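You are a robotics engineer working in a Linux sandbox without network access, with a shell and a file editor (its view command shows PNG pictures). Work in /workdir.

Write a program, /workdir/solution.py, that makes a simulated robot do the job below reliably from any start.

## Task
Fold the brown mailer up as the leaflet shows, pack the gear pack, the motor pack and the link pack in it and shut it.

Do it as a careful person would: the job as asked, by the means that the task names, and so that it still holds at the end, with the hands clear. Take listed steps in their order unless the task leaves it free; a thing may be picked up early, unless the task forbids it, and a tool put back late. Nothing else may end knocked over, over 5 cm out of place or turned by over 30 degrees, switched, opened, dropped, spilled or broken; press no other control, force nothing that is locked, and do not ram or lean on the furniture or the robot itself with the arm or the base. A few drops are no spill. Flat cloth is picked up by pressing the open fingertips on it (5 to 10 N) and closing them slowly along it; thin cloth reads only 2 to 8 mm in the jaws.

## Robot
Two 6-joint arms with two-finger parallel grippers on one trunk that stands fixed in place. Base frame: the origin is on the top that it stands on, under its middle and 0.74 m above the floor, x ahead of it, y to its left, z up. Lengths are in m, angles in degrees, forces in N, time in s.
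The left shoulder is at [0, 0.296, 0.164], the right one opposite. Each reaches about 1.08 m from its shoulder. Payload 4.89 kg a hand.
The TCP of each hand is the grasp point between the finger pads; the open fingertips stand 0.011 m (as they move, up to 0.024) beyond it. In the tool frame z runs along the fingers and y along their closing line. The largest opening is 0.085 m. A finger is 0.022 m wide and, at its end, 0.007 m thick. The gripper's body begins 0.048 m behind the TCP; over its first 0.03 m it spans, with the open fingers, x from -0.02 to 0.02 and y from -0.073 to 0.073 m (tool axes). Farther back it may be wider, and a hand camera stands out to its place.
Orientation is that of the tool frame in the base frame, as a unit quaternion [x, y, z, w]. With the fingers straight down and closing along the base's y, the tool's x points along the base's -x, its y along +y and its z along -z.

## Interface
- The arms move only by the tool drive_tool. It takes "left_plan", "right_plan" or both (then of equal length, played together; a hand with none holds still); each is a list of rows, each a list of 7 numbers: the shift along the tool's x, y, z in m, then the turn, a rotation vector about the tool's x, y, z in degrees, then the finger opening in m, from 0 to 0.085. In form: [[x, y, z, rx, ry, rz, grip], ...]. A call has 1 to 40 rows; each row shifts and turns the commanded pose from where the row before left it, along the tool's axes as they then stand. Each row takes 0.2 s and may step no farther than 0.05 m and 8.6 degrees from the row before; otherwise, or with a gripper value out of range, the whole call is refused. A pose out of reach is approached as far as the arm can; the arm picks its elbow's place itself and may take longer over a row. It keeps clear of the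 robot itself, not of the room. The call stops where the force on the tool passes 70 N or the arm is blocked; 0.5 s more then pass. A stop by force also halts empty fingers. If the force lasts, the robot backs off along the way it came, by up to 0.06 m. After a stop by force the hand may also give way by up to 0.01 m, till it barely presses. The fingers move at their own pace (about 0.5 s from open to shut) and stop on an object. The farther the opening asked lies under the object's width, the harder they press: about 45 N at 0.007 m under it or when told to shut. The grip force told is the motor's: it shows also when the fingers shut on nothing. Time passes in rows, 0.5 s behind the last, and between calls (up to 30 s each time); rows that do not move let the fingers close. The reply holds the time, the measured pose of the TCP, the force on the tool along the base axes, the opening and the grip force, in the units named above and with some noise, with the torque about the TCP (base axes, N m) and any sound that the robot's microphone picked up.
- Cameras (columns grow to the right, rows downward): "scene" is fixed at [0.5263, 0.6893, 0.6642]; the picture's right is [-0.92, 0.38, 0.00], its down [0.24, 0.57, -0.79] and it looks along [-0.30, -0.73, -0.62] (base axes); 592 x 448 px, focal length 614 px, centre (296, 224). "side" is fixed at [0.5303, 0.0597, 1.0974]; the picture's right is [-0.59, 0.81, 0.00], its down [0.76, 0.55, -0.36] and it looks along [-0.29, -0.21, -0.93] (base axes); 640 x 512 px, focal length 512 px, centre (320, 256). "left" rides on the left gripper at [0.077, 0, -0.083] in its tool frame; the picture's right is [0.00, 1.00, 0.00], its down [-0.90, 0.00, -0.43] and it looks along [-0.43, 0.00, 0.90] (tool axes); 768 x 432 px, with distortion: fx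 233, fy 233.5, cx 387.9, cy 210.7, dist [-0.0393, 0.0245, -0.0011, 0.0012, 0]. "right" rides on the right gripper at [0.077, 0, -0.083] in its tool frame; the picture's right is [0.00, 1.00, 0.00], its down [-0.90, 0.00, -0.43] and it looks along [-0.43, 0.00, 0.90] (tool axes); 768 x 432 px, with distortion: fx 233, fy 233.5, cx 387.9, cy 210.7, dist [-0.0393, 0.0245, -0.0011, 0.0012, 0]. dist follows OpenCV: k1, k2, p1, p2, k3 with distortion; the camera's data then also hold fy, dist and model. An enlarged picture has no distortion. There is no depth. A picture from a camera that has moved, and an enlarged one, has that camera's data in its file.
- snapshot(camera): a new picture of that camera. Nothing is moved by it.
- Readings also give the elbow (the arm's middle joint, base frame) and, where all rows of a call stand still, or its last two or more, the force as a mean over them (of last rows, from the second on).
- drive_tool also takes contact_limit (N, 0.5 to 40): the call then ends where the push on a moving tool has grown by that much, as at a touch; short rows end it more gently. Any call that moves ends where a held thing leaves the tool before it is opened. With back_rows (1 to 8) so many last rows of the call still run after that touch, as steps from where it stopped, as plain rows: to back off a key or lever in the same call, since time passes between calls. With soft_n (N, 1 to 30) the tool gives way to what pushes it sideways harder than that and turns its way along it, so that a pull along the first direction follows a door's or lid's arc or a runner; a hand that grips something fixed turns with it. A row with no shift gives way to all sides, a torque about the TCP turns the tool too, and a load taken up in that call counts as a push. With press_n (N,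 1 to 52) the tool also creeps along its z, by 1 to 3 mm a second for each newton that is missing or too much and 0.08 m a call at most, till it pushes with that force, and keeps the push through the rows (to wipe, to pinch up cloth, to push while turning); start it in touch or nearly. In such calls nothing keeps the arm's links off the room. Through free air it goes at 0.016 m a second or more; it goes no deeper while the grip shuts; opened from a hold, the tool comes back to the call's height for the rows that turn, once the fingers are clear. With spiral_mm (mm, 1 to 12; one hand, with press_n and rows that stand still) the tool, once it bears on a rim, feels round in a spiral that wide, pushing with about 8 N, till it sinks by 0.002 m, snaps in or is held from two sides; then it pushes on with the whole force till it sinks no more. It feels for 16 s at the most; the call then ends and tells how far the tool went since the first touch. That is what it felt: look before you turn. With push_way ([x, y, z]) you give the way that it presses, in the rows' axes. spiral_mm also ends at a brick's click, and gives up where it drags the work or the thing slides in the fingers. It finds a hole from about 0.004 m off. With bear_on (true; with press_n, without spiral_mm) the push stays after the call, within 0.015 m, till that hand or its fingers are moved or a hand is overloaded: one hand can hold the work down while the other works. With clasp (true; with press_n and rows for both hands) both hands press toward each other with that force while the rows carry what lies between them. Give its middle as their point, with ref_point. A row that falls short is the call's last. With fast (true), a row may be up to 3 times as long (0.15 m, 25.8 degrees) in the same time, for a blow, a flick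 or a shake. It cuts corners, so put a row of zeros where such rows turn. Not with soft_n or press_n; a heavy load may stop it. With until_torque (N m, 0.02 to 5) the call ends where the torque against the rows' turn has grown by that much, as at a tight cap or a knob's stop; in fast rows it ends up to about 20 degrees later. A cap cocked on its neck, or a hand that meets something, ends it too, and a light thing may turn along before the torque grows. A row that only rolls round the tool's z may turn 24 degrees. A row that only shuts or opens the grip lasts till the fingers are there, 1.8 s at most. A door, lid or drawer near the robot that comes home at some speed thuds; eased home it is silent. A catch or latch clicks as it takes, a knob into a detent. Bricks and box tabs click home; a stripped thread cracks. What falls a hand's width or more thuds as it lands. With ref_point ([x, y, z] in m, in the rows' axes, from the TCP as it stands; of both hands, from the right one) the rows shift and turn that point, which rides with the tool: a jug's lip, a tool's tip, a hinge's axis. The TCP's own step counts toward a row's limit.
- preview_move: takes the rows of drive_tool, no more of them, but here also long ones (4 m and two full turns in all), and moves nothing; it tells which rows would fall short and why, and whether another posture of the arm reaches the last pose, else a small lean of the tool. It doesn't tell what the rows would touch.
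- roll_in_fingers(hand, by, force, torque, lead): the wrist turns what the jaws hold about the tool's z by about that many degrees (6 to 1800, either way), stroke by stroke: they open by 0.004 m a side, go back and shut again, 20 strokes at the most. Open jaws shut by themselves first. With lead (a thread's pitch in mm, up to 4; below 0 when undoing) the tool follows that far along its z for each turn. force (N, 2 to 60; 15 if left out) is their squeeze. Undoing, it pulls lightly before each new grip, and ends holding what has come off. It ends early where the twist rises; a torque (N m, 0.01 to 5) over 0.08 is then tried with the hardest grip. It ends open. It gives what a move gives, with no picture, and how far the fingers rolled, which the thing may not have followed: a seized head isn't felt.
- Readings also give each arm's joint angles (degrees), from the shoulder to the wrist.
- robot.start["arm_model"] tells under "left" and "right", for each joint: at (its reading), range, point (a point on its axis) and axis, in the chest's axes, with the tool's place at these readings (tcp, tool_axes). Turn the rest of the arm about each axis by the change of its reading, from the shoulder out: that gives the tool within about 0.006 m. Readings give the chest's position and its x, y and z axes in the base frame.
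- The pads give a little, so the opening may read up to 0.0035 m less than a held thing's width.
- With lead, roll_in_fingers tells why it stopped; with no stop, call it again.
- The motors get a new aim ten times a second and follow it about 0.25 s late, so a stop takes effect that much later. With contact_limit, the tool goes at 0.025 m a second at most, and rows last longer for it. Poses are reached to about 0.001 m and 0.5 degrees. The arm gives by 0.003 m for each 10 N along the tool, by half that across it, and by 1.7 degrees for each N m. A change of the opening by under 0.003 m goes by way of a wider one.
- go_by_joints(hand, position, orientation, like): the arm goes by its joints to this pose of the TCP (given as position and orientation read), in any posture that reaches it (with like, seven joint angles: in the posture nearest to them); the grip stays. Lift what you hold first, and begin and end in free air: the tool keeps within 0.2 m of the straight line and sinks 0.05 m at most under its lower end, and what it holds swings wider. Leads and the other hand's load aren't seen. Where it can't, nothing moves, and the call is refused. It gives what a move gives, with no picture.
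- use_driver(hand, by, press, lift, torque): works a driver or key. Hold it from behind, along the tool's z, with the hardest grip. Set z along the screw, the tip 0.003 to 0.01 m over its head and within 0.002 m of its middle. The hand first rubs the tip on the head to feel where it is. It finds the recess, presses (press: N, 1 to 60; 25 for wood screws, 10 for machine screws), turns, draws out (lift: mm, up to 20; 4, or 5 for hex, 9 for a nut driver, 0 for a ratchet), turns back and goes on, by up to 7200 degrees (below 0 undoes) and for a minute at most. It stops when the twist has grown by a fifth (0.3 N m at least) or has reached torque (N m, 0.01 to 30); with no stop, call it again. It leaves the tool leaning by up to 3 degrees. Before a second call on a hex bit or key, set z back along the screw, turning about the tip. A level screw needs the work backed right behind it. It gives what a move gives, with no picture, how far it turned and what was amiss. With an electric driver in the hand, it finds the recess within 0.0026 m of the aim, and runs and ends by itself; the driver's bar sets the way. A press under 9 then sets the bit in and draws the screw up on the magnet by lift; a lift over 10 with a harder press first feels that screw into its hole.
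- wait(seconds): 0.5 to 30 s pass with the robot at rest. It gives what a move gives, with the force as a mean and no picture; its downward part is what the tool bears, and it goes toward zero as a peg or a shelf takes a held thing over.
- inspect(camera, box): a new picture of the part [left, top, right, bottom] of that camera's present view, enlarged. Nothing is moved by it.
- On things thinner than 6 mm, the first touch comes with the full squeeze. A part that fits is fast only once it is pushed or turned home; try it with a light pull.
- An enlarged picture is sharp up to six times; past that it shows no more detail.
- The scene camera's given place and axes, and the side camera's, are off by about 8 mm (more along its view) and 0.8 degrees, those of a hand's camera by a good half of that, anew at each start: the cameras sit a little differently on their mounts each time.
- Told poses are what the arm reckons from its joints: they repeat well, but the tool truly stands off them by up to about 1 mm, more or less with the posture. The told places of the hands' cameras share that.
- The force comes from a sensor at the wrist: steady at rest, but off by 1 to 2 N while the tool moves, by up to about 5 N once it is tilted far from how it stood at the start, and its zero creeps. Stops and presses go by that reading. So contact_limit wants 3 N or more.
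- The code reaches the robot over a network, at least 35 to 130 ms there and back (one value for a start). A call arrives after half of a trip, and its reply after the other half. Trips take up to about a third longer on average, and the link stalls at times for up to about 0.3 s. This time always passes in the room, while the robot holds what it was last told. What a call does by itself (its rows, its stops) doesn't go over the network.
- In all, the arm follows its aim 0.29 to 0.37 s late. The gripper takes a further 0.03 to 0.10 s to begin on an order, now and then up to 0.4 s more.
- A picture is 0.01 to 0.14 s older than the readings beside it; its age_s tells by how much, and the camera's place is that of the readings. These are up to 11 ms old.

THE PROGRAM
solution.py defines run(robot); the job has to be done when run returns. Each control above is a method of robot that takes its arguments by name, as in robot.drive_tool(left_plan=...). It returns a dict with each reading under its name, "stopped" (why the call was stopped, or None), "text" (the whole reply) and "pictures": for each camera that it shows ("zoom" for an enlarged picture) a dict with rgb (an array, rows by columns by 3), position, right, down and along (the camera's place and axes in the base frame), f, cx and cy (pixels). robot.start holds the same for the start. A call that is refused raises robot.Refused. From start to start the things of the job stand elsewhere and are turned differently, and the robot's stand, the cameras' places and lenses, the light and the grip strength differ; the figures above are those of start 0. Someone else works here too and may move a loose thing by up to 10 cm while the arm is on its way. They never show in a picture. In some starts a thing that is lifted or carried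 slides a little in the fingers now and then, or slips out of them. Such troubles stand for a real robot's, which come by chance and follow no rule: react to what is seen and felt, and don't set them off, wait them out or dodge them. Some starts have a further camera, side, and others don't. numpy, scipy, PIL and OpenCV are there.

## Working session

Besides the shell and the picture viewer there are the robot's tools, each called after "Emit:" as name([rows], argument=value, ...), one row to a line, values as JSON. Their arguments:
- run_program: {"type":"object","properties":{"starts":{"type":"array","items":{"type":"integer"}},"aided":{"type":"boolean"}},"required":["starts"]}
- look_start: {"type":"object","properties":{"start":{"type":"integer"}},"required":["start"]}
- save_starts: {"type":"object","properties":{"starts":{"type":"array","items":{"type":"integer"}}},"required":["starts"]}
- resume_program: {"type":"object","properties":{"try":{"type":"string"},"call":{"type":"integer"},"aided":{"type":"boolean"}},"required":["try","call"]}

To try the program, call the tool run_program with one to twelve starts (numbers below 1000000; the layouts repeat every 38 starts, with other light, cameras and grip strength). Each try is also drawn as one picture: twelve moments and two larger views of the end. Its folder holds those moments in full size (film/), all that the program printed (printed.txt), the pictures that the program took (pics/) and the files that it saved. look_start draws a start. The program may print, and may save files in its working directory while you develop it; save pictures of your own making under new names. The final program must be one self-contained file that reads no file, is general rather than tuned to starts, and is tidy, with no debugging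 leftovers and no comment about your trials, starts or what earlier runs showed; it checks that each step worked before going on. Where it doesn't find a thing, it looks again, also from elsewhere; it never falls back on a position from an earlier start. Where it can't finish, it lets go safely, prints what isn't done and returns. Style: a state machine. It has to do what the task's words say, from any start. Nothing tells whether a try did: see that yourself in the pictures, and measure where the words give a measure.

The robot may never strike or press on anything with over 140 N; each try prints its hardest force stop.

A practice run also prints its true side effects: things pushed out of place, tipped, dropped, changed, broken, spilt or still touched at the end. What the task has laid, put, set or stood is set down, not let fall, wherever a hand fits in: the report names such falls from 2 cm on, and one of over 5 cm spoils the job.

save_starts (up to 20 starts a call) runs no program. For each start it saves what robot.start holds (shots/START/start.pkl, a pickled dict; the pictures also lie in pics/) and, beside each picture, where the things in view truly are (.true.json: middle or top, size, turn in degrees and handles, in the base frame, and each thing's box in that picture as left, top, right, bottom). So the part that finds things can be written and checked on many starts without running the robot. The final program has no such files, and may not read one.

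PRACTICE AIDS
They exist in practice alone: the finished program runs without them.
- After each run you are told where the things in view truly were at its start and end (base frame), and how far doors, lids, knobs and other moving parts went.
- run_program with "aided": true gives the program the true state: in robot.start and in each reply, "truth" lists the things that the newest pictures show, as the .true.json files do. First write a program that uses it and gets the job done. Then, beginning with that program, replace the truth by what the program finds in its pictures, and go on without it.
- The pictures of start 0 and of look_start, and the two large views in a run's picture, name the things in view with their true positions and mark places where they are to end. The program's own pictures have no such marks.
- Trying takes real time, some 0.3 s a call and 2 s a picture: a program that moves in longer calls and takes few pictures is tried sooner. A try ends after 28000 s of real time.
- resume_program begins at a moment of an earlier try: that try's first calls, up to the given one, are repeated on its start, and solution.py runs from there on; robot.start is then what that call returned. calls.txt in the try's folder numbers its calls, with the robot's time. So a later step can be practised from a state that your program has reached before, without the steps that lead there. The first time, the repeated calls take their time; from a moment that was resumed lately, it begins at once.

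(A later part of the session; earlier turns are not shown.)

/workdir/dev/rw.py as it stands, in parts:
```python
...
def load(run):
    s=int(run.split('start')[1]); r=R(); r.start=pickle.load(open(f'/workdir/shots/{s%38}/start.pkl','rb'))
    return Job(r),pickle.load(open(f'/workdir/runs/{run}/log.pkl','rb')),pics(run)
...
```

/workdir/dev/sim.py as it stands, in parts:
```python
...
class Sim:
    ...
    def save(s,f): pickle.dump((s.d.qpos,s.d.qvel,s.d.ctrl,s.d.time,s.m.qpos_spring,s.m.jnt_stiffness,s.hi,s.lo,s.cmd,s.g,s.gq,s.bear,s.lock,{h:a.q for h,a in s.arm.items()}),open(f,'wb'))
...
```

View /workdir/runs/040_start299/film.png

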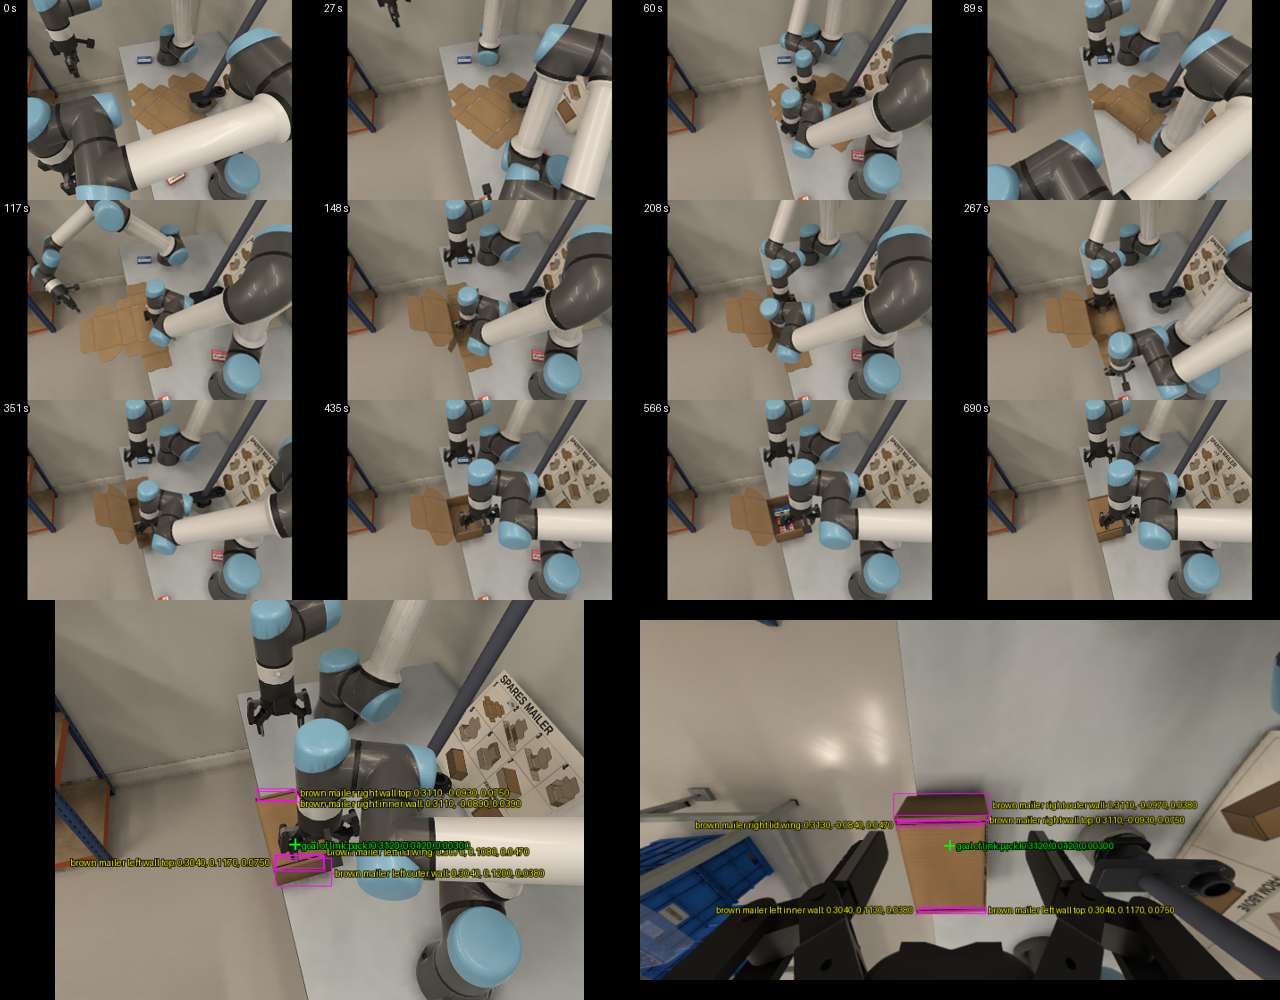

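```bash
cd /workdir && cat > dev/ends.py <<'E'
"""dev/ends.py RUN: last look into the box and last picture of each start -> /tmp/ends.png"""
import sys,glob,json,numpy as np
from PIL import Image,ImageDraw
tiles=[]
for r in sorted(glob.glob(f'runs/{sys.argv[1]}_*')):
    pics=sorted(glob.glob(r+'/pics/*_left.png')+glob.glob(r+'/pics/*_right.png'))
    best=None
    for p in pics:
        j=json.load(open(p[:-4]+'.json')); pos=j['position']
        if abs(pos[2]-0.244)<0.006 and abs(pos[1])<0.06: best=p
    t=Image.new('RGB',(420,220))
    if best: t.paste(Image.open(best).crop((274,40,494,220)).resize((240,196)),(0,20))
    t.paste(Image.open(pics[-1]).crop((300,120,480,320)),(240,20))
    ImageDraw.Draw(t).text((4,4),r[5:]+' '+(best or '')[-13:]); tiles.append(t)
W=Image.new('RGB',(420*3,220*((len(tiles)+2)//3)))
for k,t in enumerate(tiles): W.paste(t,(420*(k%3),220*(k//3)))
W.save('/tmp/ends.png')
E
python3 dev/ends.py 040
```

```text
(no output)
```

View /tmp/ends.png

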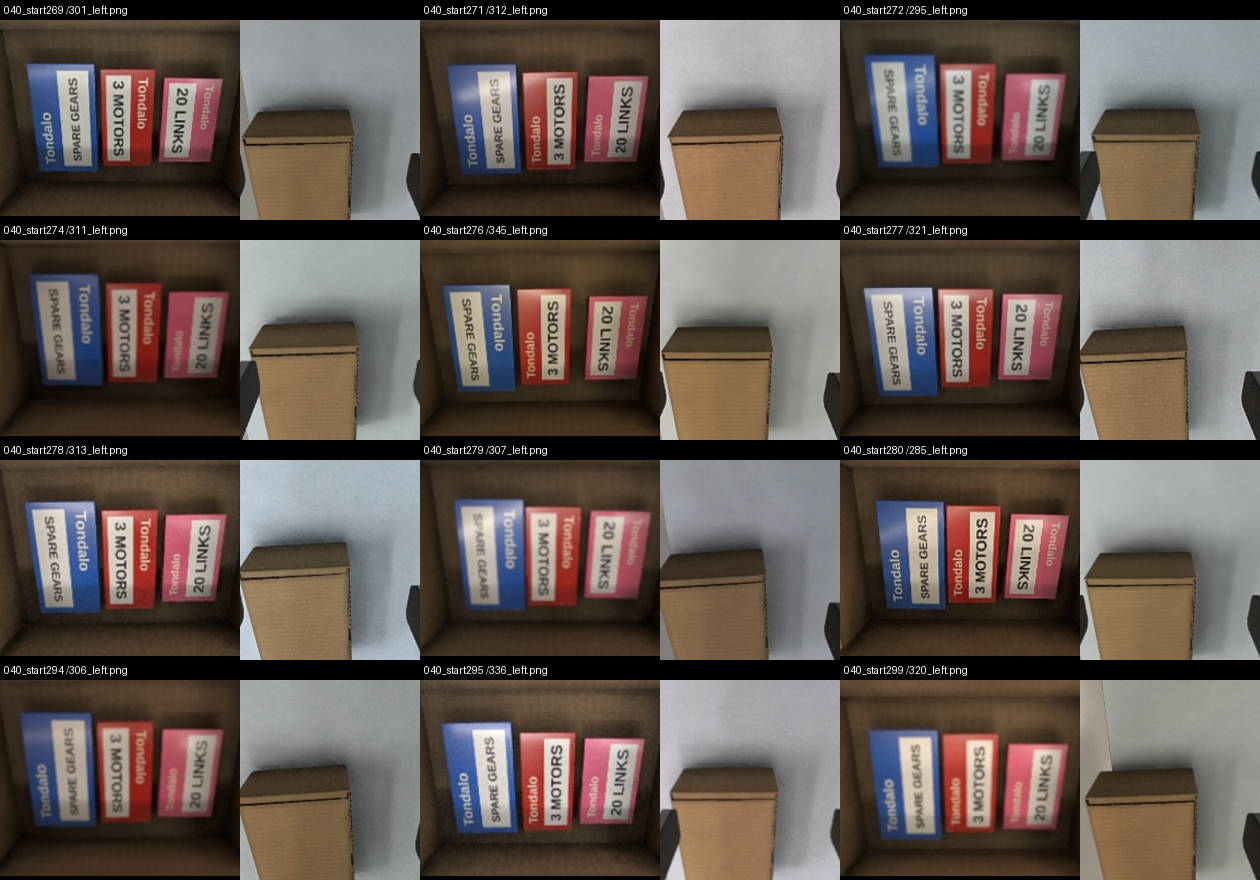

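```bash
cd /workdir && ls shots/16 shots/16/pics; python3 - <<'E'
import json,glob
from PIL import Image
for f in sorted(glob.glob('shots/16/pics/*.true.json')):
    d=json.load(open(f)); 
    L=d if isinstance(d,list) else d.get('things') or d
    for t in L:
        if 'mailer ' not in t['name']: print(f[-18:],{k:v for k,v in t.items() if k in('name','centre','size','yaw','top','tilt')})
ims=[Image.open(p) for p in sorted(glob.glob('shots/16/pics/*.png'))]
W=Image.new('RGB',(1536,944))
for k,i in enumerate(ims): W.paste(i,(768*(k%2),432*(k//2)))
W.save('/tmp/l16.png')
E
ls runs | grep start16; cat dev/lj.py; wc dev/sim.py
```

```text
shots/16:
pics
start.pkl

shots/16/pics:
000_left.json
000_left.png
000_left.true.json
000_right.json
000_right.png
000_right.true.json
000_scene.json
000_scene.png
000_scene.true.json
000_side.json
000_side.png
000_side.true.json
000_left.true.json {'name': 'brown mailer', 'centre': [0.14, 0.007, 0.002], 'size': [0.216, 0.133, 0.003], 'yaw': -86.0, 'tilt': 0}
000_left.true.json {'name': 'gear pack', 'centre': [0.207, 0.366, 0.008], 'size': [0.09, 0.055, 0.016], 'yaw': -22.0, 'tilt': 0}
000_left.true.json {'name': 'motor pack', 'centre': [0.241, -0.38, 0.009], 'size': [0.08, 0.044, 0.017], 'yaw': 120.0, 'tilt': 0}
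000_left.true.json {'name': 'link pack', 'centre': [0.31, -0.278, 0.008], 'size': [0.07, 0.048, 0.016], 'yaw': 72.0, 'tilt': 0}
000_left.true.json {'name': 'leaflet', 'centre': [0.573, -0.04, 0.133], 'size': [0.42, 0.193, 0.265], 'yaw': -88.0, 'tilt': 0}
00_right.true.json {'name': 'brown mailer', 'centre': [0.14, 0.007, 0.002], 'size': [0.216, 0.133, 0.003], 'yaw': -86.0, 'tilt': 0}
00_right.true.json {'name': 'gear pack', 'centre': [0.207, 0.366, 0.008], 'size': [0.09, 0.055, 0.016], 'yaw': -22.0, 'tilt': 0}
00_right.true.json {'name': 'motor pack', 'centre': [0.241, -0.38, 0.009], 'size': [0.08, 0.044, 0.017], 'yaw': 120.0, 'tilt': 0}
00_right.true.json {'name': 'link pack', 'centre': [0.31, -0.278, 0.008], 'size': [0.07, 0.048, 0.016], 'yaw': 72.0, 'tilt': 0}
00_right.true.json {'name': 'leaflet', 'centre': [0.573, -0.04, 0.133], 'size': [0.42, 0.193, 0.265], 'yaw': -88.0, 'tilt': 0}
00_scene.true.json {'name': 'brown mailer', 'centre': [0.14, 0.007, 0.002], 'size': [0.216, 0.133, 0.003], 'yaw': -86.0, 'tilt': 0}
00_scene.true.json {'name': 'gear pack', 'centre': [0.207, 0.366, 0.008], 'size': [0.09, 0.055, 0.016], 'yaw': -22.0, 'tilt': 0}
00_scene.true.json {'name': 'motor pack', 'centre': [0.241, -0.38, 0.009], 'size': [0.08, 0.044, 0.017], 'yaw': 120.0, 'tilt': 0}
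00_scene.true.json {'name': 'link pack', 'centre': [0.31, -0.278, 0.008], 'size': [0.07, 0.048, 0.016], 'yaw': 72.0, 'tilt': 0}
00_scene.true.json {'name': 'leaflet', 'centre': [0.573, -0.04, 0.133], 'size': [0.42, 0.193, 0.265], 'yaw': -88.0, 'tilt': 0}
000_side.true.json {'name': 'brown mailer', 'centre': [0.14, 0.007, 0.002], 'size': [0.216, 0.133, 0.003], 'yaw': -86.0, 'tilt': 0}
000_side.true.json {'name': 'gear pack', 'centre': [0.207, 0.366, 0.008], 'size': [0.09, 0.055, 0.016], 'yaw': -22.0, 'tilt': 0}
000_side.true.json {'name': 'motor pack', 'centre': [0.241, -0.38, 0.009], 'size': [0.08, 0.044, 0.017], 'yaw': 120.0, 'tilt': 0}
000_side.true.json {'name': 'link pack', 'centre': [0.31, -0.278, 0.008], 'size': [0.07, 0.048, 0.016], 'yaw': 72.0, 'tilt': 0}
000_side.true.json {'name': 'leaflet', 'centre': [0.573, -0.04, 0.133], 'size': [0.42, 0.193, 0.265], 'yaw': -88.0, 'tilt': 0}
003_start16
024_start16
"""local job: lj.py start [from-state|-] [until-state] ; states cached in /tmp/js"""
import sys,os,pickle; sys.path.insert(0,'/workdir/dev')
from loc import *
start=int(sys.argv[1]); a=sys.argv[2] if len(sys.argv)>2 else '-'; b=sys.argv[3] if len(sys.argv)>3 else None
os.makedirs('/tmp/js',exist_ok=True)
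s=Sim(start,edge=float(os.environ.get('EDGE',.364 if start==33 else .9 if start==16 else .464))); memo=None
if a!='-': s.load(f'/tmp/js/{start}_{a}.sim'); memo=pickle.load(open(f'/tmp/js/{start}_{a}.memo','rb'))
spy=Spy(s); spy.after=s.report
seen={a}
def on_state(m):
    if m['state'] not in seen: seen.add(m['state']); s.save(f"/tmp/js/{start}_{m['state']}.sim"); pickle.dump(m,open(f"/tmp/js/{start}_{m['state']}.memo",'wb'))
if os.environ.get('FILM'): s.film_dt=float(os.environ['FILM']); s.view=eval(os.environ.get('VIEW','(35,30)'))
try: dev_run(s,memo,b,on_state,spy,save=False)
finally: s.sheet()
  287  1365 21756 dev/sim.py
```

View /tmp/l16.png

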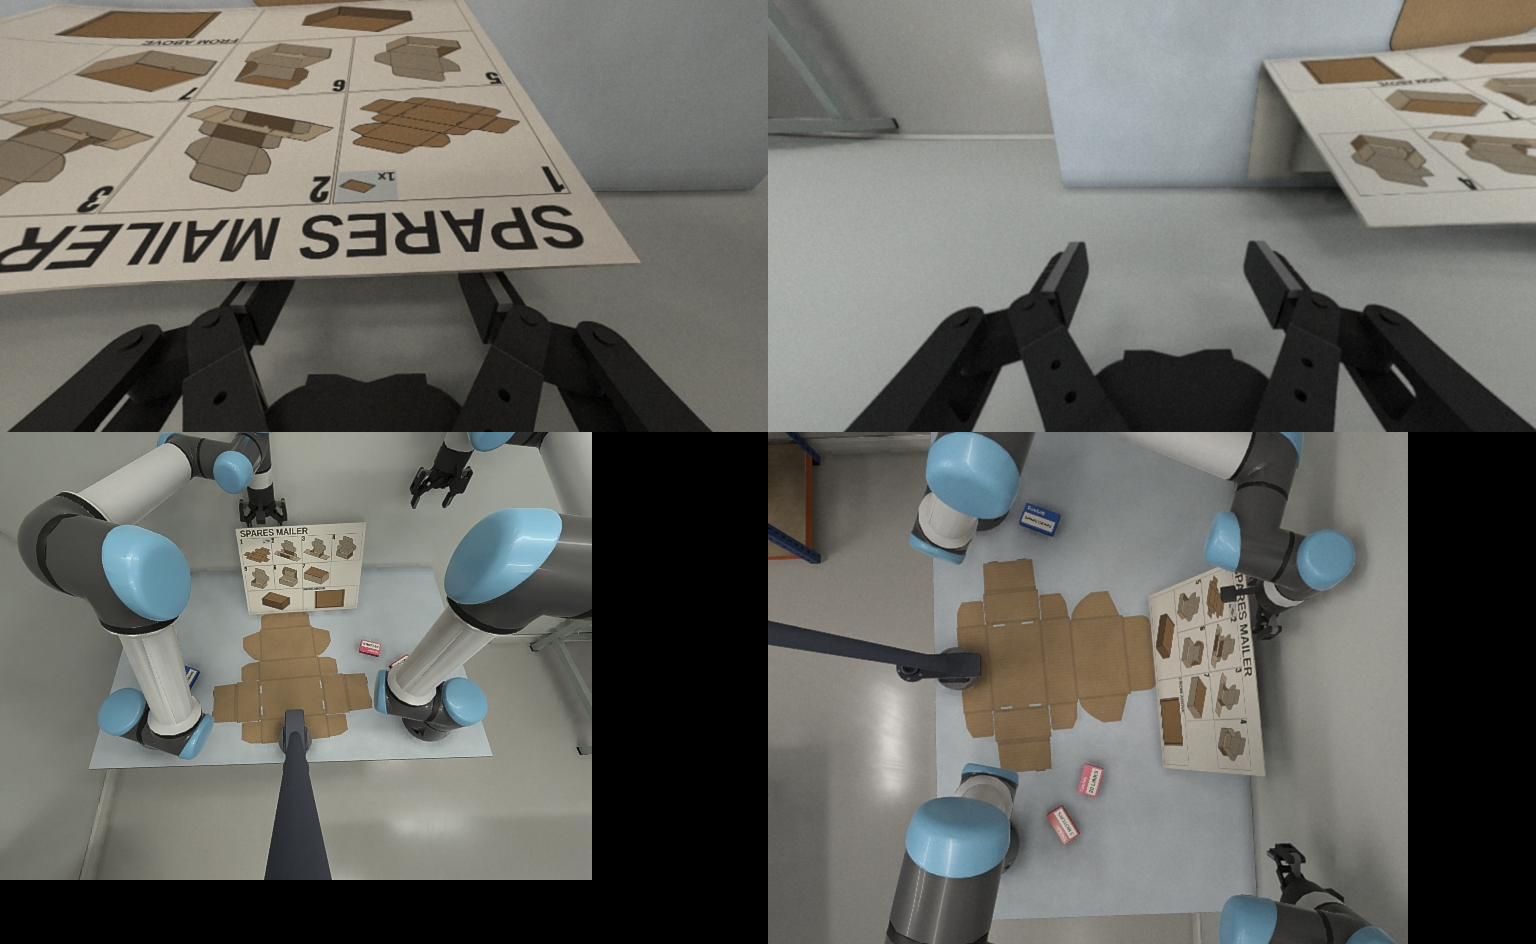

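```bash
cd /workdir && ls runs/024_start16 runs/024_start16/pics; sed 's/ *$//' runs/024_start16/printed.txt | cut -c1-220 | head -20; python3 - <<'E'
import pickle,glob
s=pickle.load(open('shots/16/start.pkl','rb'))
print({k:v for k,v in s.items() if 'position' in k or 'joint' in k})
out=[]
for f in sorted(glob.glob('runs/0[23]*/log.pkl')):
    try:
        L=pickle.load(open(f,'rb')); out.append(f"{int(f.split('start')[1].split('/')[0])%38}:{L['states'][-1]['eyes']['edge']:.0f}")
    except Exception as e: pass
print(' '.join(out))
import json
for k in range(38):
    seen=None
    for f in glob.glob(f'shots/{k}/pics/*.true.json'):
        d=json.load(open(f)); L=d if isinstance(d,list) else d.get('things')
        for t in L:
            if t['name']=='leaflet': seen=t
            if t['name']=='brown mailer': m=t
    if seen: print(k,seen['centre'][:2],seen['yaw'],'|',m['centre'][:2],m['yaw'],end=' ;; ')
E
```

```text
runs/024_start16:
calls.txt
film
film.png
pics
printed.txt
solution.py

runs/024_start16/pics:
000_left.json
000_left.png
000_right.json
000_right.png
000_scene.json
000_scene.png
000_side.json
000_side.png
002_left.json
002_left.png
003_right.json
003_right.png
006_left.json
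006_left.png
007_right.json
007_right.png
009_left.json
009_left.png
010_right.json
010_right.png
1 4s run L(-202.1,304.7,269.9) F(-1,0,-1) w85 R(256.6,272.5,269.7) F(1,0,0) w85   | brown(140,7,2,-86,0) gear (207,366,8,-22,0) motor(241,-380,9,120,0) link (310,-278,8,72,0)
4 6s run L(-171.7,172.1,249.3) F(-1,-0,0) w85 R(207.7,145.4,249.8) F(1,0,0) w85   |
7 8s run L(-169.2,202.2,219.6) F(-1,-0,0) w85 R(210.0,176.0,220.4) F(0,-0,0) w85   |

{'left_position': [0.6425, 0.0798, 0.2439], 'left_joint angles': [18.8, 24.3, 0.0, 75.4, 99.6, 90.0, 18.9], 'right_position': [0.619, -0.4161, 0.3359], 'right_joint angles': [-13.5, 6.9, 0.0, 84.3, 91.1, 90.0, -13.5], 'chest position': [0.0, 0.0001, 0.1639]}
0:464 19:464 34:414 6:464 0:464 22:464 34:414 7:462 0:464 1:462 3:412 5:464 9:464 17:414 25:464 30:464 34:414 36:414 25:464 2:462 4:462 6:462 7:464 8:464 10:462 11:464 12:464 33:364 9:464 17:414 8:464 8:464 8:464 33:364 13:414 14:464 15:414 18:464 19:462 20:464 21:414 23:464 24:462 26:462 27:414 3:414 0:464 28:464 14:464 15:414 18:464 23:464 24:462 26:462
16 [0.573, -0.04] -88.0 | [0.14, 0.007] -86.0 ;; 
```

```bash
cd /workdir && cat dev/sim.py | cut -c1-260; cat dev/loc.py
```

```text
"""My own planning model: mailer + two floating 2F-85 hands, arms kinematic only."""
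import json,glob,pickle,numpy as np,mujoco,cv2
from scipy.spatial.transform import Rotation as Rot
from scipy.spatial import ConvexHull
def rect(x0,x1,y0,y1): return [(x0,y0),(x1,y0),(x1,y1),(x0,y1)]
def panels():
    P=[('base',None,None,None,rect(-108.3,108.3,-66.5,66.5),0)]
    P.append(('front wall','base',(0,-66.5),(-1,0,0),rect(-105,105,-139.5,-66.5),210))
    P.append(('back wall','base',(0,66.5),(1,0,0),rect(-105,105,66.5,139.5),210))
    P.append(('lid','back wall',(0,139.5),(1,0,0),rect(-97,97,139.5,268.5),194))
    P.append(('tuck flap','lid',(0,268.5),(1,0,0),[(-92,268.5),(92,268.5),(92,318),(87,330),(75,335),(-75,335),(-87,330),(-92,318)],184))
    for n,s in(('left',-1),('right',1)):
        ax=(0,-s,0)
        for m,t in(('front',-1),('back',1)):
            P.append((f'{n} {m} ear',f'{m} wall',(s*105,t*103.8),ax,[(s*x,t*y) for x,y in[(105,69.5),(164.5,69.5),(167,72.5),(167,122),(142,135),(105,138)]],68))
        P.append((f'{n} outer wall','base',(s*108.3,0),ax,rect(s*108.3,s*181.3,-67.5,67.5),133))
        P.append((f'{n} wall top',f'{n} outer wall',(s*181.3,0),ax,rect(s*181.3,s*188,-63.5,63.5),200))
        P.append((f'{n} inner wall',f'{n} wall top',(s*188,0),ax,[(s*188,-63.5),(s*259,-60.5),(s*259,60.5),(s*188,63.5)],70))
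        P.append((f'{n} lid wing','lid',(s*97,202),ax,[(s*x,y) for x,y in[(97,141.5),(110,144),(123,150),(140,166),(160.5,196),(160.5,239.5),(97,262)]],120))
    return P
PAN=panels()
KPM=0.25/210
def build(th,hp,mu=0.6,edge=0.47,muf=0.7):
    ass='';kids={}
    for p in PAN: kids.setdefault(p[1],[]).append(p)
    def body(p,par):
        nonlocal ass
        n,_,piv,ax,poly,L=p; piv=np.array(piv or (0,0))/1000
        v=[(x/1000-piv[0],y/1000-piv[1],z) for x,y in poly for z in(-.0015,.0015)]
        a=np.array(v); lo,hi=a.min(0),a.max(0)
        if len(poly)==4 and 'inner' not in n:
            g=f'<geom name="{n}" class="c" type="box" pos="{f3((lo+hi)/2)}" size="{f3((hi-lo)/2)}"/>'
        else:
            ass+=f'<mesh name="{n}" vertex="{f3(a.ravel())}"/>'; g=f'<geom name="{n}" class="c" type="mesh" mesh="{n}"/>'
        if par is None:
            m=th['brown mailer']; h=f'<body name="{n}" pos="{m["centre"][0]} {m["centre"][1]} 0.0015" euler="0 0 {m["yaw"]}"><freejoint name="base"/>'
        else:
            h=f'<body name="{n}" pos="{f3(piv-par)} 0"><joint name="{n}" axis="{f3(ax)}" stiffness="{KPM*L}" damping="{KPM*L*0.02}" armature="2e-5" frictionloss="{KPM*L*0.02}"/>'
        return h+g+''.join(body(k,piv) for k in kids.get(n,[]))+'</body>'
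    card=body(PAN[0],None)
    hands='';eq='';act=''
    for i,h in enumerate(('left','right')):
        p,R=hp[h]; q=Rot.from_matrix(R).as_quat(scalar_first=True); z0=-0.1387
        ct=f'contype="{2<<i}" conaffinity="{1+(4>>i)}"'
        f=''
        for s,k in((1,'a'),(-1,'b')):
            f+=f'''<body name="{h}{k}link" pos="0 {s*.0132} {z0+.0609}" euler="0 0 {0 if s>0 else 180}" gravcomp="1"><joint name="{h}{k}1" axis="1 0 0" damping="0.15" armature="0.003" range="-1 45.7" solreflimit="0.002 1" solimplimit="0.99 0.999 0.001"/>
<geom name="{h} link{k}" class="h" {ct} type="box" pos="0 .0185 .022" euler="-40.06 0 0" size=".0195 .006 .034"/>
<body pos="0 .037 .044" gravcomp="1"><joint name="{h}{k}2" axis="1 0 0" damping="0.05" armature="0.003"/>
<geom name="{h} pad{k}" class="h" {ct} type="box" pos="0 -.0039 .0258" size=".011 .0036 .01875" friction="{muf}" priority="1"/>
<geom name="{h} foll{k}" class="h" {ct} type="mesh" mesh="foll"/></body></body>'''
            eq+=f'<joint joint1="{h}{k}2" joint2="{h}{k}1" polycoef="0 -1 0 0 0" solref="0.004 1" solimp="0.99 0.999 0.001"/>'
        eq+=f'<joint joint1="{h}b1" joint2="{h}a1" solref="0.004 1" solimp="0.99 0.999 0.001"/>'
        act+=f'<position name="{h}" joint="{h}a1" kp="80" kv="1" forcerange="-5 5"/>'
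        hands+=f'''<body name="{h}" pos="{f3(p)}" quat="{f3(q)}" gravcomp="1"><freejoint name="{h}"/><inertial pos="0 0 0" mass="6" diaginertia=".05 .05 .05"/>
<geom name="{h} palm" class="h" {ct} type="box" pos="0 0 {z0+.055}" size=".021 .04 .02"/>
<geom name="{h} body" class="h" {ct} type="cylinder" pos="0 0 {z0-.015}" size=".04 .06"/>
<geom name="{h} cam" class="h" {ct} type="box" pos="0.083 0 -0.096" euler="0 -25.5 0" size=".016 .016 .014"/>
<geom name="{h} camarm" class="h" {ct} type="capsule" fromto="0.04 0 -0.125 0.08 0 -0.105" size=".008"/>{f}</body>'''
    packs=''
    for n,c in(('gear pack','.1 .2 .8'),('motor pack','.8 .1 .1'),('link pack','.9 .4 .5')):
        t=th[n]; packs+=f'<body name="{n}" pos="{f3(t["centre"])}" euler="0 0 {t["yaw"]}"><freejoint name="{n}"/><geom name="{n}" type="box" size="{f3(np.array(t["size"])/2)}" mass="0.05" rgba="{c} 1" friction="0.5"/></body>'
    return f'''<mujoco><option timestep="0.001" integrator="implicitfast" cone="elliptic" impratio="5"/>
<default><geom solref="0.004 1" solimp="0.95 0.99 0.001"/><default class="c"><geom density="170" friction="{mu}" rgba=".75 .55 .3 1"/></default><default class="h"><geom density="2000" friction="0.6" rgba=".3 .3 .33 1"/></default></default>
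<asset>{ass}<mesh name="foll" vertex="{f3(np.array([(x*w,y,z) for x in(-1,1) for y,z,w in[(-.005,-.004,.0135),(-.005,.007,.0135),(-.001,.026,.008),(.003,.012,.011),(.023,-.003,.0135),(.023,-.012,.0135),(.012,-.014,.0135)]]).ravel())}"/></asset>
<worldbody><geom name="table" type="box" pos="{edge-.5} 0 -0.02" size=".5 .7 .02" friction="0.6" rgba=".7 .75 .8 1"/>{card}{hands}{packs}</worldbody><equality>{eq}</equality><actuator>{act}</actuator></mujoco>'''
def f3(v): return ' '.join(f'{x:.6g}' for x in v)
def g2q(w): return np.radians(40.06)-np.arcsin((0.037-(0.0854-w)/2)/0.0575)
def q2g(q): return 0.0854-2*(0.037-0.0575*np.sin(np.radians(40.06)-q))
class Arm:
    def __init__(s,m):
        k=[0,1,3,4,5,6]; c=np.array([0,0,.164])
        s.at=np.array(m['at'])[k]; s.rng=np.array(m['range'])[k]; s.P=np.array(m['point'])[k]+c; s.A=np.array(m['axis'])[k]; s.A/=np.linalg.norm(s.A,axis=1)[:,None]
        s.tcp=np.array(m['tcp'])+c; s.R=Rot.from_matrix(np.array(m['tool_axes']).T).as_matrix(); s.q=s.at.copy()
    def fk(s,q):
        R=np.eye(3);t=np.zeros(3);P=[];A=[]
        Q=Rot.from_rotvec(s.A*np.radians(q-s.at)[:,None]).as_matrix()
        for i in range(6):
            P.append(R@s.P[i]+t);A.append(R@s.A[i]); t=t+R@(s.P[i]-Q[i]@s.P[i]); R=R@Q[i]
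        return R@s.tcp+t,R@s.R,np.array(P),np.array(A)
    def ik(s,p,R,q=None,n=12):
        q=(s.q if q is None else q).copy()
        for _ in range(n):
            t,Q,P,A=s.fk(q); e=np.r_[p-t,Rot.from_matrix(R@Q.T).as_rotvec()]
            if np.abs(e).max()<1e-4: break
            J=np.vstack([np.cross(A,t-P).T,A.T]); d=np.degrees(J.T@np.linalg.solve(J@J.T+1e-5*np.eye(6),e)); q+=d*min(1,20/np.abs(d).max())
        return q,np.abs(e).max()
    def caps(s,q):
        t,R,P,A=s.fk(q); u=P[1]-P[0]; u/=np.linalg.norm(u); off=np.linalg.norm(P[1]-P[0]); w=P[4]-P[3]; w/=np.linalg.norm(w); v=P[5]-P[4]; v=v-R[:,2]*(v@R[:,2]); c5=P[4]+v; v/=np.linalg.norm(v)
        e=P[2]+u*(off-(P[2]-P[0])@u)
        return {'base':(P[0]*[1,1,0],P[0],.07),'sh':(P[0],P[1]+u*.015,.06),'upper':(P[1],e,.05),'elb':(e+u*.015,P[2],.06),'fore':(P[2],P[3],.042),'w1':(P[3]-w*.025,P[4],.042),'w2':(P[4]-v*.025,c5,.042),'w3':(c5-R[:,2]*.025,t-R[:,2]*.11,.042),'cam':(t+R@[.08,0,
def segd(a,b,c,d):
    u=b-a;v=d-c;w=a-c;A=u@u;B=u@v;C=v@v;D=u@w;E=v@w;den=A*C-B*B
    s=np.clip((B*E-C*D)/den,0,1) if den>1e-12 else 0.
    t=np.clip((B*s+E)/C,0,1); s=np.clip((B*t-D)/A,0,1); return np.linalg.norm(w+s*u-t*v)
MAST={'pole':(np.array([0,0,0.]),np.array([0,0,.8]),.025),'clamp':(np.array([-.05,0,.085]),np.array([.05,0,.085]),.03),'foot':(np.array([0,0,0.]),np.array([0,0,.02]),.05)}
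def clearance(caps):
    out=[]
    if len(caps)==2:
        for a,A in caps['left'].items():
            for b,B in caps['right'].items():
                if a in('base','sh') and b in('base','sh'): continue
                out.append((segd(A[0],A[1],B[0],B[1])-A[2]-B[2],f'L{a}-R{b}'))
    for h,C in caps.items():
        for a in('fore','w1','w2','w3','cam','fing'):
            A=C[a]
            for b,B in MAST.items(): out.append((segd(A[0],A[1],B[0],B[1])-A[2]-B[2],f'{h} {a}-{b}'))
            if a in('w1','w2','fore'): out.append((min(A[0][2],A[1][2])-A[2],f'{h} {a}-table'))
            if a!='fore':
                for b in('base','sh','upper')+(('fore',) if a in('cam','fing','w3') else ()):
                    B=C[b]; out.append((segd(A[0],A[1],B[0],B[1])-A[2]-B[2],f'{h} {a}-{b}'))
    return min(out)
def things(s):
    th={}
    for f in glob.glob(f'/workdir/shots/{s}/pics/*.true.json'):
        for t in json.load(open(f))['things']: th[t['name']]=t
    return th
class Refused(Exception): pass
class Sim:
    Refused=Refused
    def __init__(s,start=6,mu=0.6,edge=0.47,place=None,muf=0.7):
        st=pickle.load(open(f'/workdir/shots/{start}/start.pkl','rb')); th=things(start)
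        if place: th['brown mailer'].update(centre=[*place[:2],.002],yaw=place[2])
        s.H=('left','right'); s.th=th
        s.cmd={h:(np.array(st[h+'_position']),Rot.from_quat(st[h+'_orientation']).as_matrix()) for h in s.H}
        s.m=mujoco.MjModel.from_xml_string(build(th,s.cmd,mu,edge,muf)); s.d=mujoco.MjData(s.m); mujoco.mj_forward(s.m,s.d)
        s.arm={h:Arm(st['arm_model'][h]) for h in s.H}; s.model=st['arm_model']
        s.names=[p[0] for p in PAN[1:]]; s.qa=np.array([s.m.joint(n).qposadr[0] for n in s.names]); s.hi=np.zeros(len(s.qa)); s.lo=s.hi.copy()
        s.bid={h:s.m.body(h).id for h in s.H}; s.va={h:s.m.joint(h).dofadr[0] for h in s.H}
        for h in s.H: s.m.dof_damping[s.va[h]:s.va[h]+6]=[300]*3+[2.5]*3
        s.g={h:.085 for h in s.H}; s.gq={h:.085 for h in s.H}; s.F={h:np.zeros(3) for h in s.H}; s.M={h:np.zeros(3) for h in s.H}; s.bear={h:False for h in s.H}
        s.lock={}; s.frames=[]; s.warn={}; s.touch={}; s.peak={h:0 for h in s.H}; s.film_dt=None; s.next_film=0; s.view=(35,30); s.qr={h:[s.arm[h].q.copy(),s.arm[h].q.copy()] for h in s.H}
        s.start=s.reply()
    def save(s,f): pickle.dump((s.d.qpos,s.d.qvel,s.d.ctrl,s.d.time,s.m.qpos_spring,s.m.jnt_stiffness,s.hi,s.lo,s.cmd,s.g,s.gq,s.bear,s.lock,{h:a.q for h,a in s.arm.items()}),open(f,'wb'))
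    def load(s,f):
        s.d.qpos[:],s.d.qvel[:],s.d.ctrl[:],s.d.time,s.m.qpos_spring[:],s.m.jnt_stiffness[:],s.hi,s.lo,s.cmd,s.g,s.gq,s.bear,s.lock,q=pickle.load(open(f,'rb'))
        for h in q: s.arm[h].q=q[h]; s.qr[h]=[q[h].copy(),q[h].copy()]
        mujoco.mj_forward(s.m,s.d); s.tick(); s.start=s.reply()
    def pose(s,h): return s.d.xpos[s.bid[h]].copy(),s.d.xmat[s.bid[h]].reshape(3,3).copy()
    def tick(s):
        for i,h in enumerate(s.H):
            p,R=s.pose(h); P,Q=s.cmd[h]; e=P-p; z=R[:,2]
            F=6667*e-3333*z*(z@e); E=Q@R.T; M=33.7*0.5*np.array([E[2,1]-E[1,2],E[0,2]-E[2,0],E[1,0]-E[0,1]])
            s.d.xfrc_applied[s.bid[h],:3]=F; s.d.xfrc_applied[s.bid[h],3:]=M; s.F[h]=-(F-300*s.d.qvel[s.va[h]:s.va[h]+3]); s.M[h]=-M
            s.gq[h]+=min(max((s.g[h] if s.g[h]>0 else -.007)-s.gq[h],-.00085),.00085); s.d.ctrl[i]=g2q(s.gq[h])
        mujoco.mj_step(s.m,s.d,5)
        q=s.d.qpos[s.qa]; y=np.radians(9); r=s.m.qpos_spring[s.qa]; b=np.radians(8); s.m.qpos_spring[s.qa]=r+(np.clip(r,np.minimum(.6*(q-y),q-b),np.maximum(.6*(q+y),q+b))-r)*.005/.6
        for n in('left','right'):
            k=s.names.index(n+' outer wall')
            if n not in s.lock and q[k+1]+q[k+2]>2.9:
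                b=s.d.body(n+' inner wall'); B=s.d.body('base'); t=B.xmat.reshape(3,3).T@(b.xpos+b.xmat.reshape(3,3)@[.071*(1 if n=='right' else -1),0,0]-B.xpos)
                if abs(t[0])>.1005 and t[2]<.004: s.lock[n]=1; s.sound='click'
            if n in s.lock:
                for j in range(k,k+3): s.m.qpos_spring[s.qa[j]]=np.pi/2; s.m.jnt_stiffness[s.m.joint(s.names[j]).id]=3
    def watch(s):
        f=np.zeros(6)
        for i in range(s.d.ncon):
            c=s.d.contact[i]; a,b=s.m.geom(c.geom1).name,s.m.geom(c.geom2).name
            if s.m.geom_contype[c.geom1]>1 or s.m.geom_contype[c.geom2]>1:
                mujoco.mj_contactForce(s.m,s.d,i,f); k=(a+'|'+b) if s.m.geom_contype[c.geom1]>1 else (b+'|'+a); s.touch[k]=max(s.touch.get(k,0),round(float(f[0]),1))
        for h in s.H: s.peak[h]=max(s.peak[h],round(float(np.linalg.norm(s.F[h])),1))
        if s.film_dt and s.d.time>=s.next_film: s.next_film=s.d.time+s.film_dt; s.shot(f'{s.d.time:.1f}')
    def arms(s,hs):
        for h in hs:
            a=s.arm[h]; q,e=a.ik(*s.cmd[h])
            if np.abs(q-a.q).max()>30: s.warn[h+' jump']=round(np.abs(q-a.q).max())
            a.q=q; s.qr[h]=[np.minimum(q,s.qr[h][0]),np.maximum(q,s.qr[h][1])]
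            if e>1e-3: s.warn[h+' reach']=round(e,3)
            for j in range(6):
                if not a.rng[j,0]<q[j]<a.rng[j,1]: s.warn[f'{h} q{j}']=round(q[j])
        d,n=clearance({h:s.arm[h].caps(s.arm[h].q) for h in s.H})
        if d<0.025: s.warn[n]=min(s.warn.get(n,99),round(d*1000))
        pts=np.array([s.d.body(p[0]).xpos+s.d.body(p[0]).xmat.reshape(3,3)@[(x-p[2][0])/1000,(y-p[2][1])/1000,0] for p in PAN if 'lid' in p[0] or 'tuck' in p[0] for x,y in p[4]+[np.mean(p[4],0)]])
        for h in hs:
            for n,(a,b,r) in s.arm[h].caps(s.arm[h].q).items():
                if n in('fore','w1','w2','w3'):
                    t=np.clip((pts-a)@(b-a)/((b-a)@(b-a)),0,1); d=np.linalg.norm(pts-a-t[:,None]*(b-a),axis=1).min()-r
                    if d<.01: s.warn[f'{h} {n}-lid']=min(s.warn.get(f'{h} {n}-lid',99),round(d*1000))
    def report(s):
        t=', '.join(f'{k} {v}' for k,v in s.touch.items() if v>0.3)
        if t or s.warn: print('        pk',*s.peak.values(),t,'  WARN' if s.warn else '',s.warn or '')
        s.touch={}; s.warn={}; s.peak={h:0 for h in s.H}
    def drive_tool(s,left_plan=None,right_plan=None,contact_limit=None,press_n=None,push_way=None,bear_on=False,fast=False):
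        pl={h:np.array(p,float) for h,p in(('left',left_plan),('right',right_plan)) if p is not None}; n=len(next(iter(pl.values()))); s.sound=None; stop=None
        for h,p in pl.items():
            k=3 if fast else 1
            if len(p)!=n or n>40 or np.linalg.norm(p[:,:3],axis=1).max()>.05*k or np.linalg.norm(p[:,3:6],axis=1).max()>8.6*k or p[:,6].min()<0 or p[:,6].max()>.085: raise Refused('rows')
        for h in s.H:
            if h in pl and not s.bear[h]: continue
            if h in pl: s.bear[h]=False
            if not s.bear[h] and np.linalg.norm(s.pose(h)[0]-s.cmd[h][0])>.002: s.cmd[h]=s.pose(h)
        F0={h:s.F[h].copy() for h in pl}
        for i in range(n):
            c0=dict(s.cmd); T=0.2; off={h:np.zeros(3) for h in pl}
            if contact_limit: T=max(T,max(np.linalg.norm(p[i,:3]) for p in pl.values())/.025)
            for h in pl:
                if not np.abs(pl[h][i,:6]).max()>1e-9: T=max(T,abs(pl[h][i,6]-s.g[h])/.17)
                s.g[h]=pl[h][i,6]
            N=int(round(T/.005)); dR={h:Rot.from_rotvec(np.outer(np.arange(1,N+1)/N,pl[h][i,3:6]),degrees=True).as_matrix() for h in pl}
            for j in range(N):
                for h in pl:
                    p,R=c0[h]
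                    if press_n:
                        w=R@np.array(push_way if push_way is not None else [0,0,1.]); w/=np.linalg.norm(w); off[h]+=w*.005*np.clip(.001*(press_n+s.F[h]@w),-.02,.02)
                    s.cmd[h]=(p+R@pl[h][i,:3]*(j+1)/N+off[h],R@dR[h][j])
                s.tick()
                if j%10==0: s.watch()
                if contact_limit and any(np.linalg.norm(s.F[h]-F0[h])>contact_limit and np.abs(pl[h][i,:6]).max()>0 for h in pl) and (i or j>12): stop=f'stopped in row {i+1}: the force on the tool changed by as much as was asked'
                if any(np.linalg.norm(s.F[h])>70 for h in pl) and j>12: stop=f'stopped in row {i+1}: force'
                if stop: break
            s.arms(pl); s.rows=getattr(s,'rows',0)+1
            if stop:
                for h in pl: s.cmd[h]=s.pose(h)
                break
        if bear_on:
            for h in pl: s.bear[h]=True
        for j in range(100):
            s.tick()
            if j%10==0: s.watch()
        return s.reply(stop)
    def wait(s,seconds):
        for j in range(int(min(seconds,1)/.005)): s.tick()
        return s.reply()
    def snapshot(s,camera):
        p,R=s.pose(camera); o=p+R@(.077,0,-.083); A=np.array([(0,1,0),(-.9026,0,-.4305),(-.4305,0,.9026)])@R.T
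        im=np.zeros((864,1536,3),np.uint8); im[:]=(150,143,133)
        u,v=np.meshgrid((np.arange(1536)+.5-768)/466,(np.arange(864)+.5-432)/466); D=[u*A[0,k]+v*A[1,k]+A[2,k] for k in range(3)]; t=-o[2]/np.minimum(D[2],-1e-6)
        im[(o[0]+t*D[0]<s.m.geom_pos[0][0]+.5)&(abs(o[1]+t*D[1])<.7)]=160
        items=[]
        for g,V,f,n in s.faces():
            nm=s.m.geom(g).name; c=(V-o)@A.T
            if c[:,2].min()<.012: continue
            col={'gear':(45,75,130),'moto':(160,68,58),'link':(185,90,105)}.get(nm[:4],(25,25,25) if s.m.geom_contype[g]>1 else (136,109,80))
            items.append((9 if nm=='base' else np.linalg.norm(c.mean(0))+(.3 if nm in('front wall','back wall') else 0),c,col))
        for _,c,col in sorted(items,key=lambda i:-i[0]): cv2.fillConvexPoly(im,cv2.convexHull(np.rint(8*(c[:,:2]/c[:,2:]*466+(767.5,431.5))).astype(np.int32)),col,shift=3)
        r=s.reply(); r['pictures']={camera:dict(rgb=cv2.resize(im,(768,432),interpolation=cv2.INTER_AREA),position=o+R@(.003,-.004,.002),right=A[0],down=A[1],along=A[2],f=233,cx=384,cy=216)}; return r
    def reply(s,stop=None):
        r={'arm_model':s.model,'chest position':[0,0,.1642],'stopped':stop,'t':round(s.d.time,1),'pictures':{},'text':'chest axes '+(getattr(s,'sound',None) or '')}
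        for h in s.H:
            p,R=s.pose(h); w=q2g(s.d.joint(h+'a1').qpos[0])
            r.update({h+'_joint angles':np.insert(s.arm[h].q,2,0),h+'_position':p,h+'_orientation':Rot.from_matrix(R).as_quat(),h+'_ft_force':s.F[h].copy(),h+'_ft_torque':s.M[h].copy(),h+'_width':w,h+'_grip_force':45. if w-s.g[h]>.002 or s.g[h]==0 else 0.})
        T=[]
        for n,b in(('brown mailer','base'),('gear pack',)*2,('motor pack',)*2,('link pack',)*2):
            B=s.d.body(b); R=B.xmat.reshape(3,3); T.append({'name':n,'centre':[round(float(x),4) for x in B.xpos],'size':s.th[n]['size'],'yaw':round(float(np.degrees(np.arctan2(R[1,0],R[0,0]))),1),'tilt':round(float(np.degrees(np.arccos(min(1,R[2,2])))))})
        for n,a in zip(s.names,s.qa): T.append({'name':'brown mailer '+n,'now':round(float(np.degrees(s.d.qpos[a])),1),'pivot':list(s.d.body(n).xpos)})
        r['truth']=T; return r
    def faces(s):
        if not hasattr(s,'hull'):
            s.hull=[]
            for g in range(s.m.ngeom):
                t=s.m.geom_type[g]; z=s.m.geom_size[g]
                if t==6: v=np.array([[a,b,c] for a in(-1,1) for b in(-1,1) for c in(-1,1)])*z
                elif t==7: k=s.m.geom_dataid[g]; v=s.m.mesh_vert[s.m.mesh_vertadr[k]:][:s.m.mesh_vertnum[k]].astype(float)
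                else: v=np.array([[z[0]*np.cos(a),z[0]*np.sin(a),c*z[1]] for a in np.arange(10)*np.pi/5 for c in(-1,1)])
                H=ConvexHull(v); s.hull.append((v,H.simplices,H.equations[:,:3]))
        for g,(v,f,n) in enumerate(s.hull):
            if g: R=s.d.geom_xmat[g].reshape(3,3); yield g,v@R.T+s.d.geom_xpos[g],f,n@R.T
    def render(s,az,el,W=400,Hh=320,scale=800,at=(0,.03,.07)):
        B=s.d.body('base'); R=B.xmat.reshape(3,3); yaw=np.arctan2(R[1,0],R[0,0]); Rb=Rot.from_euler('z',yaw).as_matrix()
        a,e=np.radians([az,el]); c=Rb@[np.sin(a)*np.cos(e),-np.cos(a)*np.cos(e),np.sin(e)]; r=Rb@[np.cos(a),np.sin(a),0]; u=np.cross(c,r); o=B.xpos*[1,1,0]+Rb@at
        img=np.full((Hh,W,3),225,np.uint8); zb=np.full((Hh,W),-9.); ids=np.zeros((Hh,W),int); light=c*.5+np.array([0,0,.7])+r*.4; light/=np.linalg.norm(light)
        for g,v,f,n in s.faces():
            q=np.column_stack([(v-o)@r*scale+W/2,Hh/2-(v-o)@u*scale,(v-o)@c]); col=s.m.geom_rgba[g,2::-1]*255*(np.array([1.5,1.1,.9]) if s.m.geom_contype[g]==2 else 1)
            for t,nn in zip(f,n):
                if nn@c<=1e-3: continue
                p=q[t]; x0,y0=np.maximum(np.floor(p[:,:2].min(0)).astype(int),0); x1,y1=np.minimum(np.ceil(p[:,:2].max(0)).astype(int)+1,[W,Hh])
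                if x1<=x0 or y1<=y0: continue
                try: Mi=np.linalg.inv(np.vstack([p[:,0],p[:,1],[1,1,1]]))
                except Exception: continue
                w=Mi[:,0,None,None]*np.arange(x0,x1)+Mi[:,1,None,None]*np.arange(y0,y1)[:,None]+Mi[:,2,None,None]; z=np.tensordot(p[:,2],w,1); k=(w.min(0)>=-1e-6)&(z>zb[y0:y1,x0:x1])
                zb[y0:y1,x0:x1][k]=z[k]; img[y0:y1,x0:x1][k]=np.clip(col*(.75+.5*(nn@light)),0,255); ids[y0:y1,x0:x1][k]=g
        img[:-1,:-1][(ids[1:,:-1]!=ids[:-1,:-1])|(ids[:-1,1:]!=ids[:-1,:-1])]=20
        return img
    def shot(s,tag='',view=None):
        im=s.render(*(view or s.view)); cv2.putText(im,tag,(3,14),0,.5,(0,0,200),1); s.frames.append(im)
    def sheet(s,f='/tmp/s.png',cols=4,most=16):
        F=s.frames
        if not F: return
        if len(F)>most: F=[F[int(i)] for i in np.linspace(0,len(F)-1,most)]
        cols=min(cols,len(F)); F=F+[F[0]*0]*(-len(F)%cols); cv2.imwrite(f,np.vstack([np.hstack(F[i:i+cols]) for i in range(0,len(F),cols)]))
    def preset(s,**A):
        for n,a in A.items():
            for k,m in enumerate(s.names):
                if m.replace(' ','_').endswith(n): s.hi[k]=np.radians(max(a,0))/.56; s.lo[k]=np.radians(min(a,0))/.56; s.d.qpos[s.qa[k]]=s.m.qpos_spring[s.qa[k]]=np.radians(a)
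        s.start=s.wait(1)
    def nopacks(s):
        for i,n in enumerate(('gear pack','motor pack','link pack')): s.d.joint(n).qpos[:2]=[-.3,.2*i]
"""local harness"""
import sys,glob; sys.path.insert(0,'/workdir/dev')
import sim as S
from sim import Sim,things
for _f in sorted(glob.glob('/workdir/dev/parts/[a-h]_*.py')): exec(compile(open(_f).read(),_f,'exec'),globals())
exec(open('/workdir/dev/aid.py').read(),globals())
def resume(f,log=True,start=6,edge=.43,**k):
    s=Sim(start,edge=edge,**k); s.load(f); spy=Spy(s,log); rig=Rig(spy); F=Closer(rig); F.box=spy.frame()
    for h in HANDS: rig.aim[h]=rig.aim[h]._replace(grip=s.g[h]*1000)
    if log: spy.after=s.report
    return s,spy,rig,F
import mujoco
class Geo:
    """static clearance queries in the planning model"""
    def __init__(g,box):
        g.s=s=Sim(6,place=(box.origin[0]/1000,box.origin[1]/1000,box.yaw),edge=.49); s.nopacks(); g.rig=Rig(s); g.box=box
        g.hg={h:[i for i in range(s.m.ngeom) if s.m.geom(i).name.split()[0]==h and s.m.geom_contype[i]>1] for h in HANDS}
    def card(g,**A):
        for n,a in A.items():
            for k,m in enumerate(g.s.names):
                if m.replace(' ','_').endswith(n): g.s.d.qpos[g.s.qa[k]]=np.radians(a)
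    def hand(g,h,P):
        d=g.s.d; d.joint(h).qpos[:3]=P.p/1000; d.joint(h).qpos[3:]=Rotation.from_matrix(P.R).as_quat(scalar_first=True); q=S.g2q(P.grip/1000)
        for k in 'ab': d.joint(h+k+'1').qpos[0]=q; d.joint(h+k+'2').qpos[0]=-q
    def cloud(g,i):
        if not hasattr(g,'cl'): list(g.s.faces()); g.cl={}
        if i not in g.cl:
            v,f,_=g.s.hull[i]; P=[]
            for t in f:
                n=int(max(np.linalg.norm(v[t]-v[np.roll(t,1)],axis=1))/.006)+1
                P+=[(a*v[t[0]]+b*v[t[1]]+(n-a-b)*v[t[2]])/n for a in range(n+1) for b in range(n+1-a)]
            P=np.array(P); _,k=np.unique(np.round(P/.004),axis=0,return_index=True); g.cl[i]=np.vstack([v,P[k]])
        return g.cl[i]
    def gap(g,h,names,skip=()):
        s=g.s; mujoco.mj_kinematics(s.m,s.d); best=(60,'')
        ids=[i for i in g.hg[h] if s.m.geom(i).name.split()[1][:3] not in skip]
        P=np.vstack([g.cloud(i)@s.d.geom_xmat[i].reshape(3,3).T+s.d.geom_xpos[i] for i in ids])*1000; who=np.concatenate([[i]*len(g.cloud(i)) for i in ids])
        for n in names:
            if n=='table': d=P[:,2]; w=who
            else:
                p=[p for p in S.PAN if p[0]==n][0]; B=s.d.body(n); L=(P-B.xpos*1000)@B.xmat.reshape(3,3)+(*(p[2] or (0,0)),0); V=np.array(p[4],float)
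                k=(np.abs(L[:,2])<25)&(L[:,:2]>V.min(0)-25).all(1)&(L[:,:2]<V.max(0)+25).all(1); L=L[k]; w=who[k]
                if not len(L): continue
                E=np.roll(V,-1,0)-V; N=np.c_[E[:,1],-E[:,0]]/np.linalg.norm(E,axis=1)[:,None]; N*=np.sign(((V-V.mean(0))*N).sum(1))[:,None]
                o=np.maximum((L[:,:2]@N.T-(V*N).sum(1)).max(1),0); d=np.hypot(o,np.maximum(np.abs(L[:,2])-1.5,0))
            k=d.argmin(); best=min(best,(round(float(d[k]),1),s.m.geom(w[k]).name.split()[1]+'|'+n))
        return best
    def arms(g,poses):
        q={h:g.rig.arms[h].inverse(P) for h,P in poses.items()}
        r=min(g.rig.arms[h].room(q[h]) for h in q)
        if len(q)==2 and r>-99: r=min(r,min(segment_gap(a,b) for a in g.rig.arms['left'].links(q['left'])[4:] for b in g.rig.arms['right'].links(q['right'])[4:]))
        return r
```

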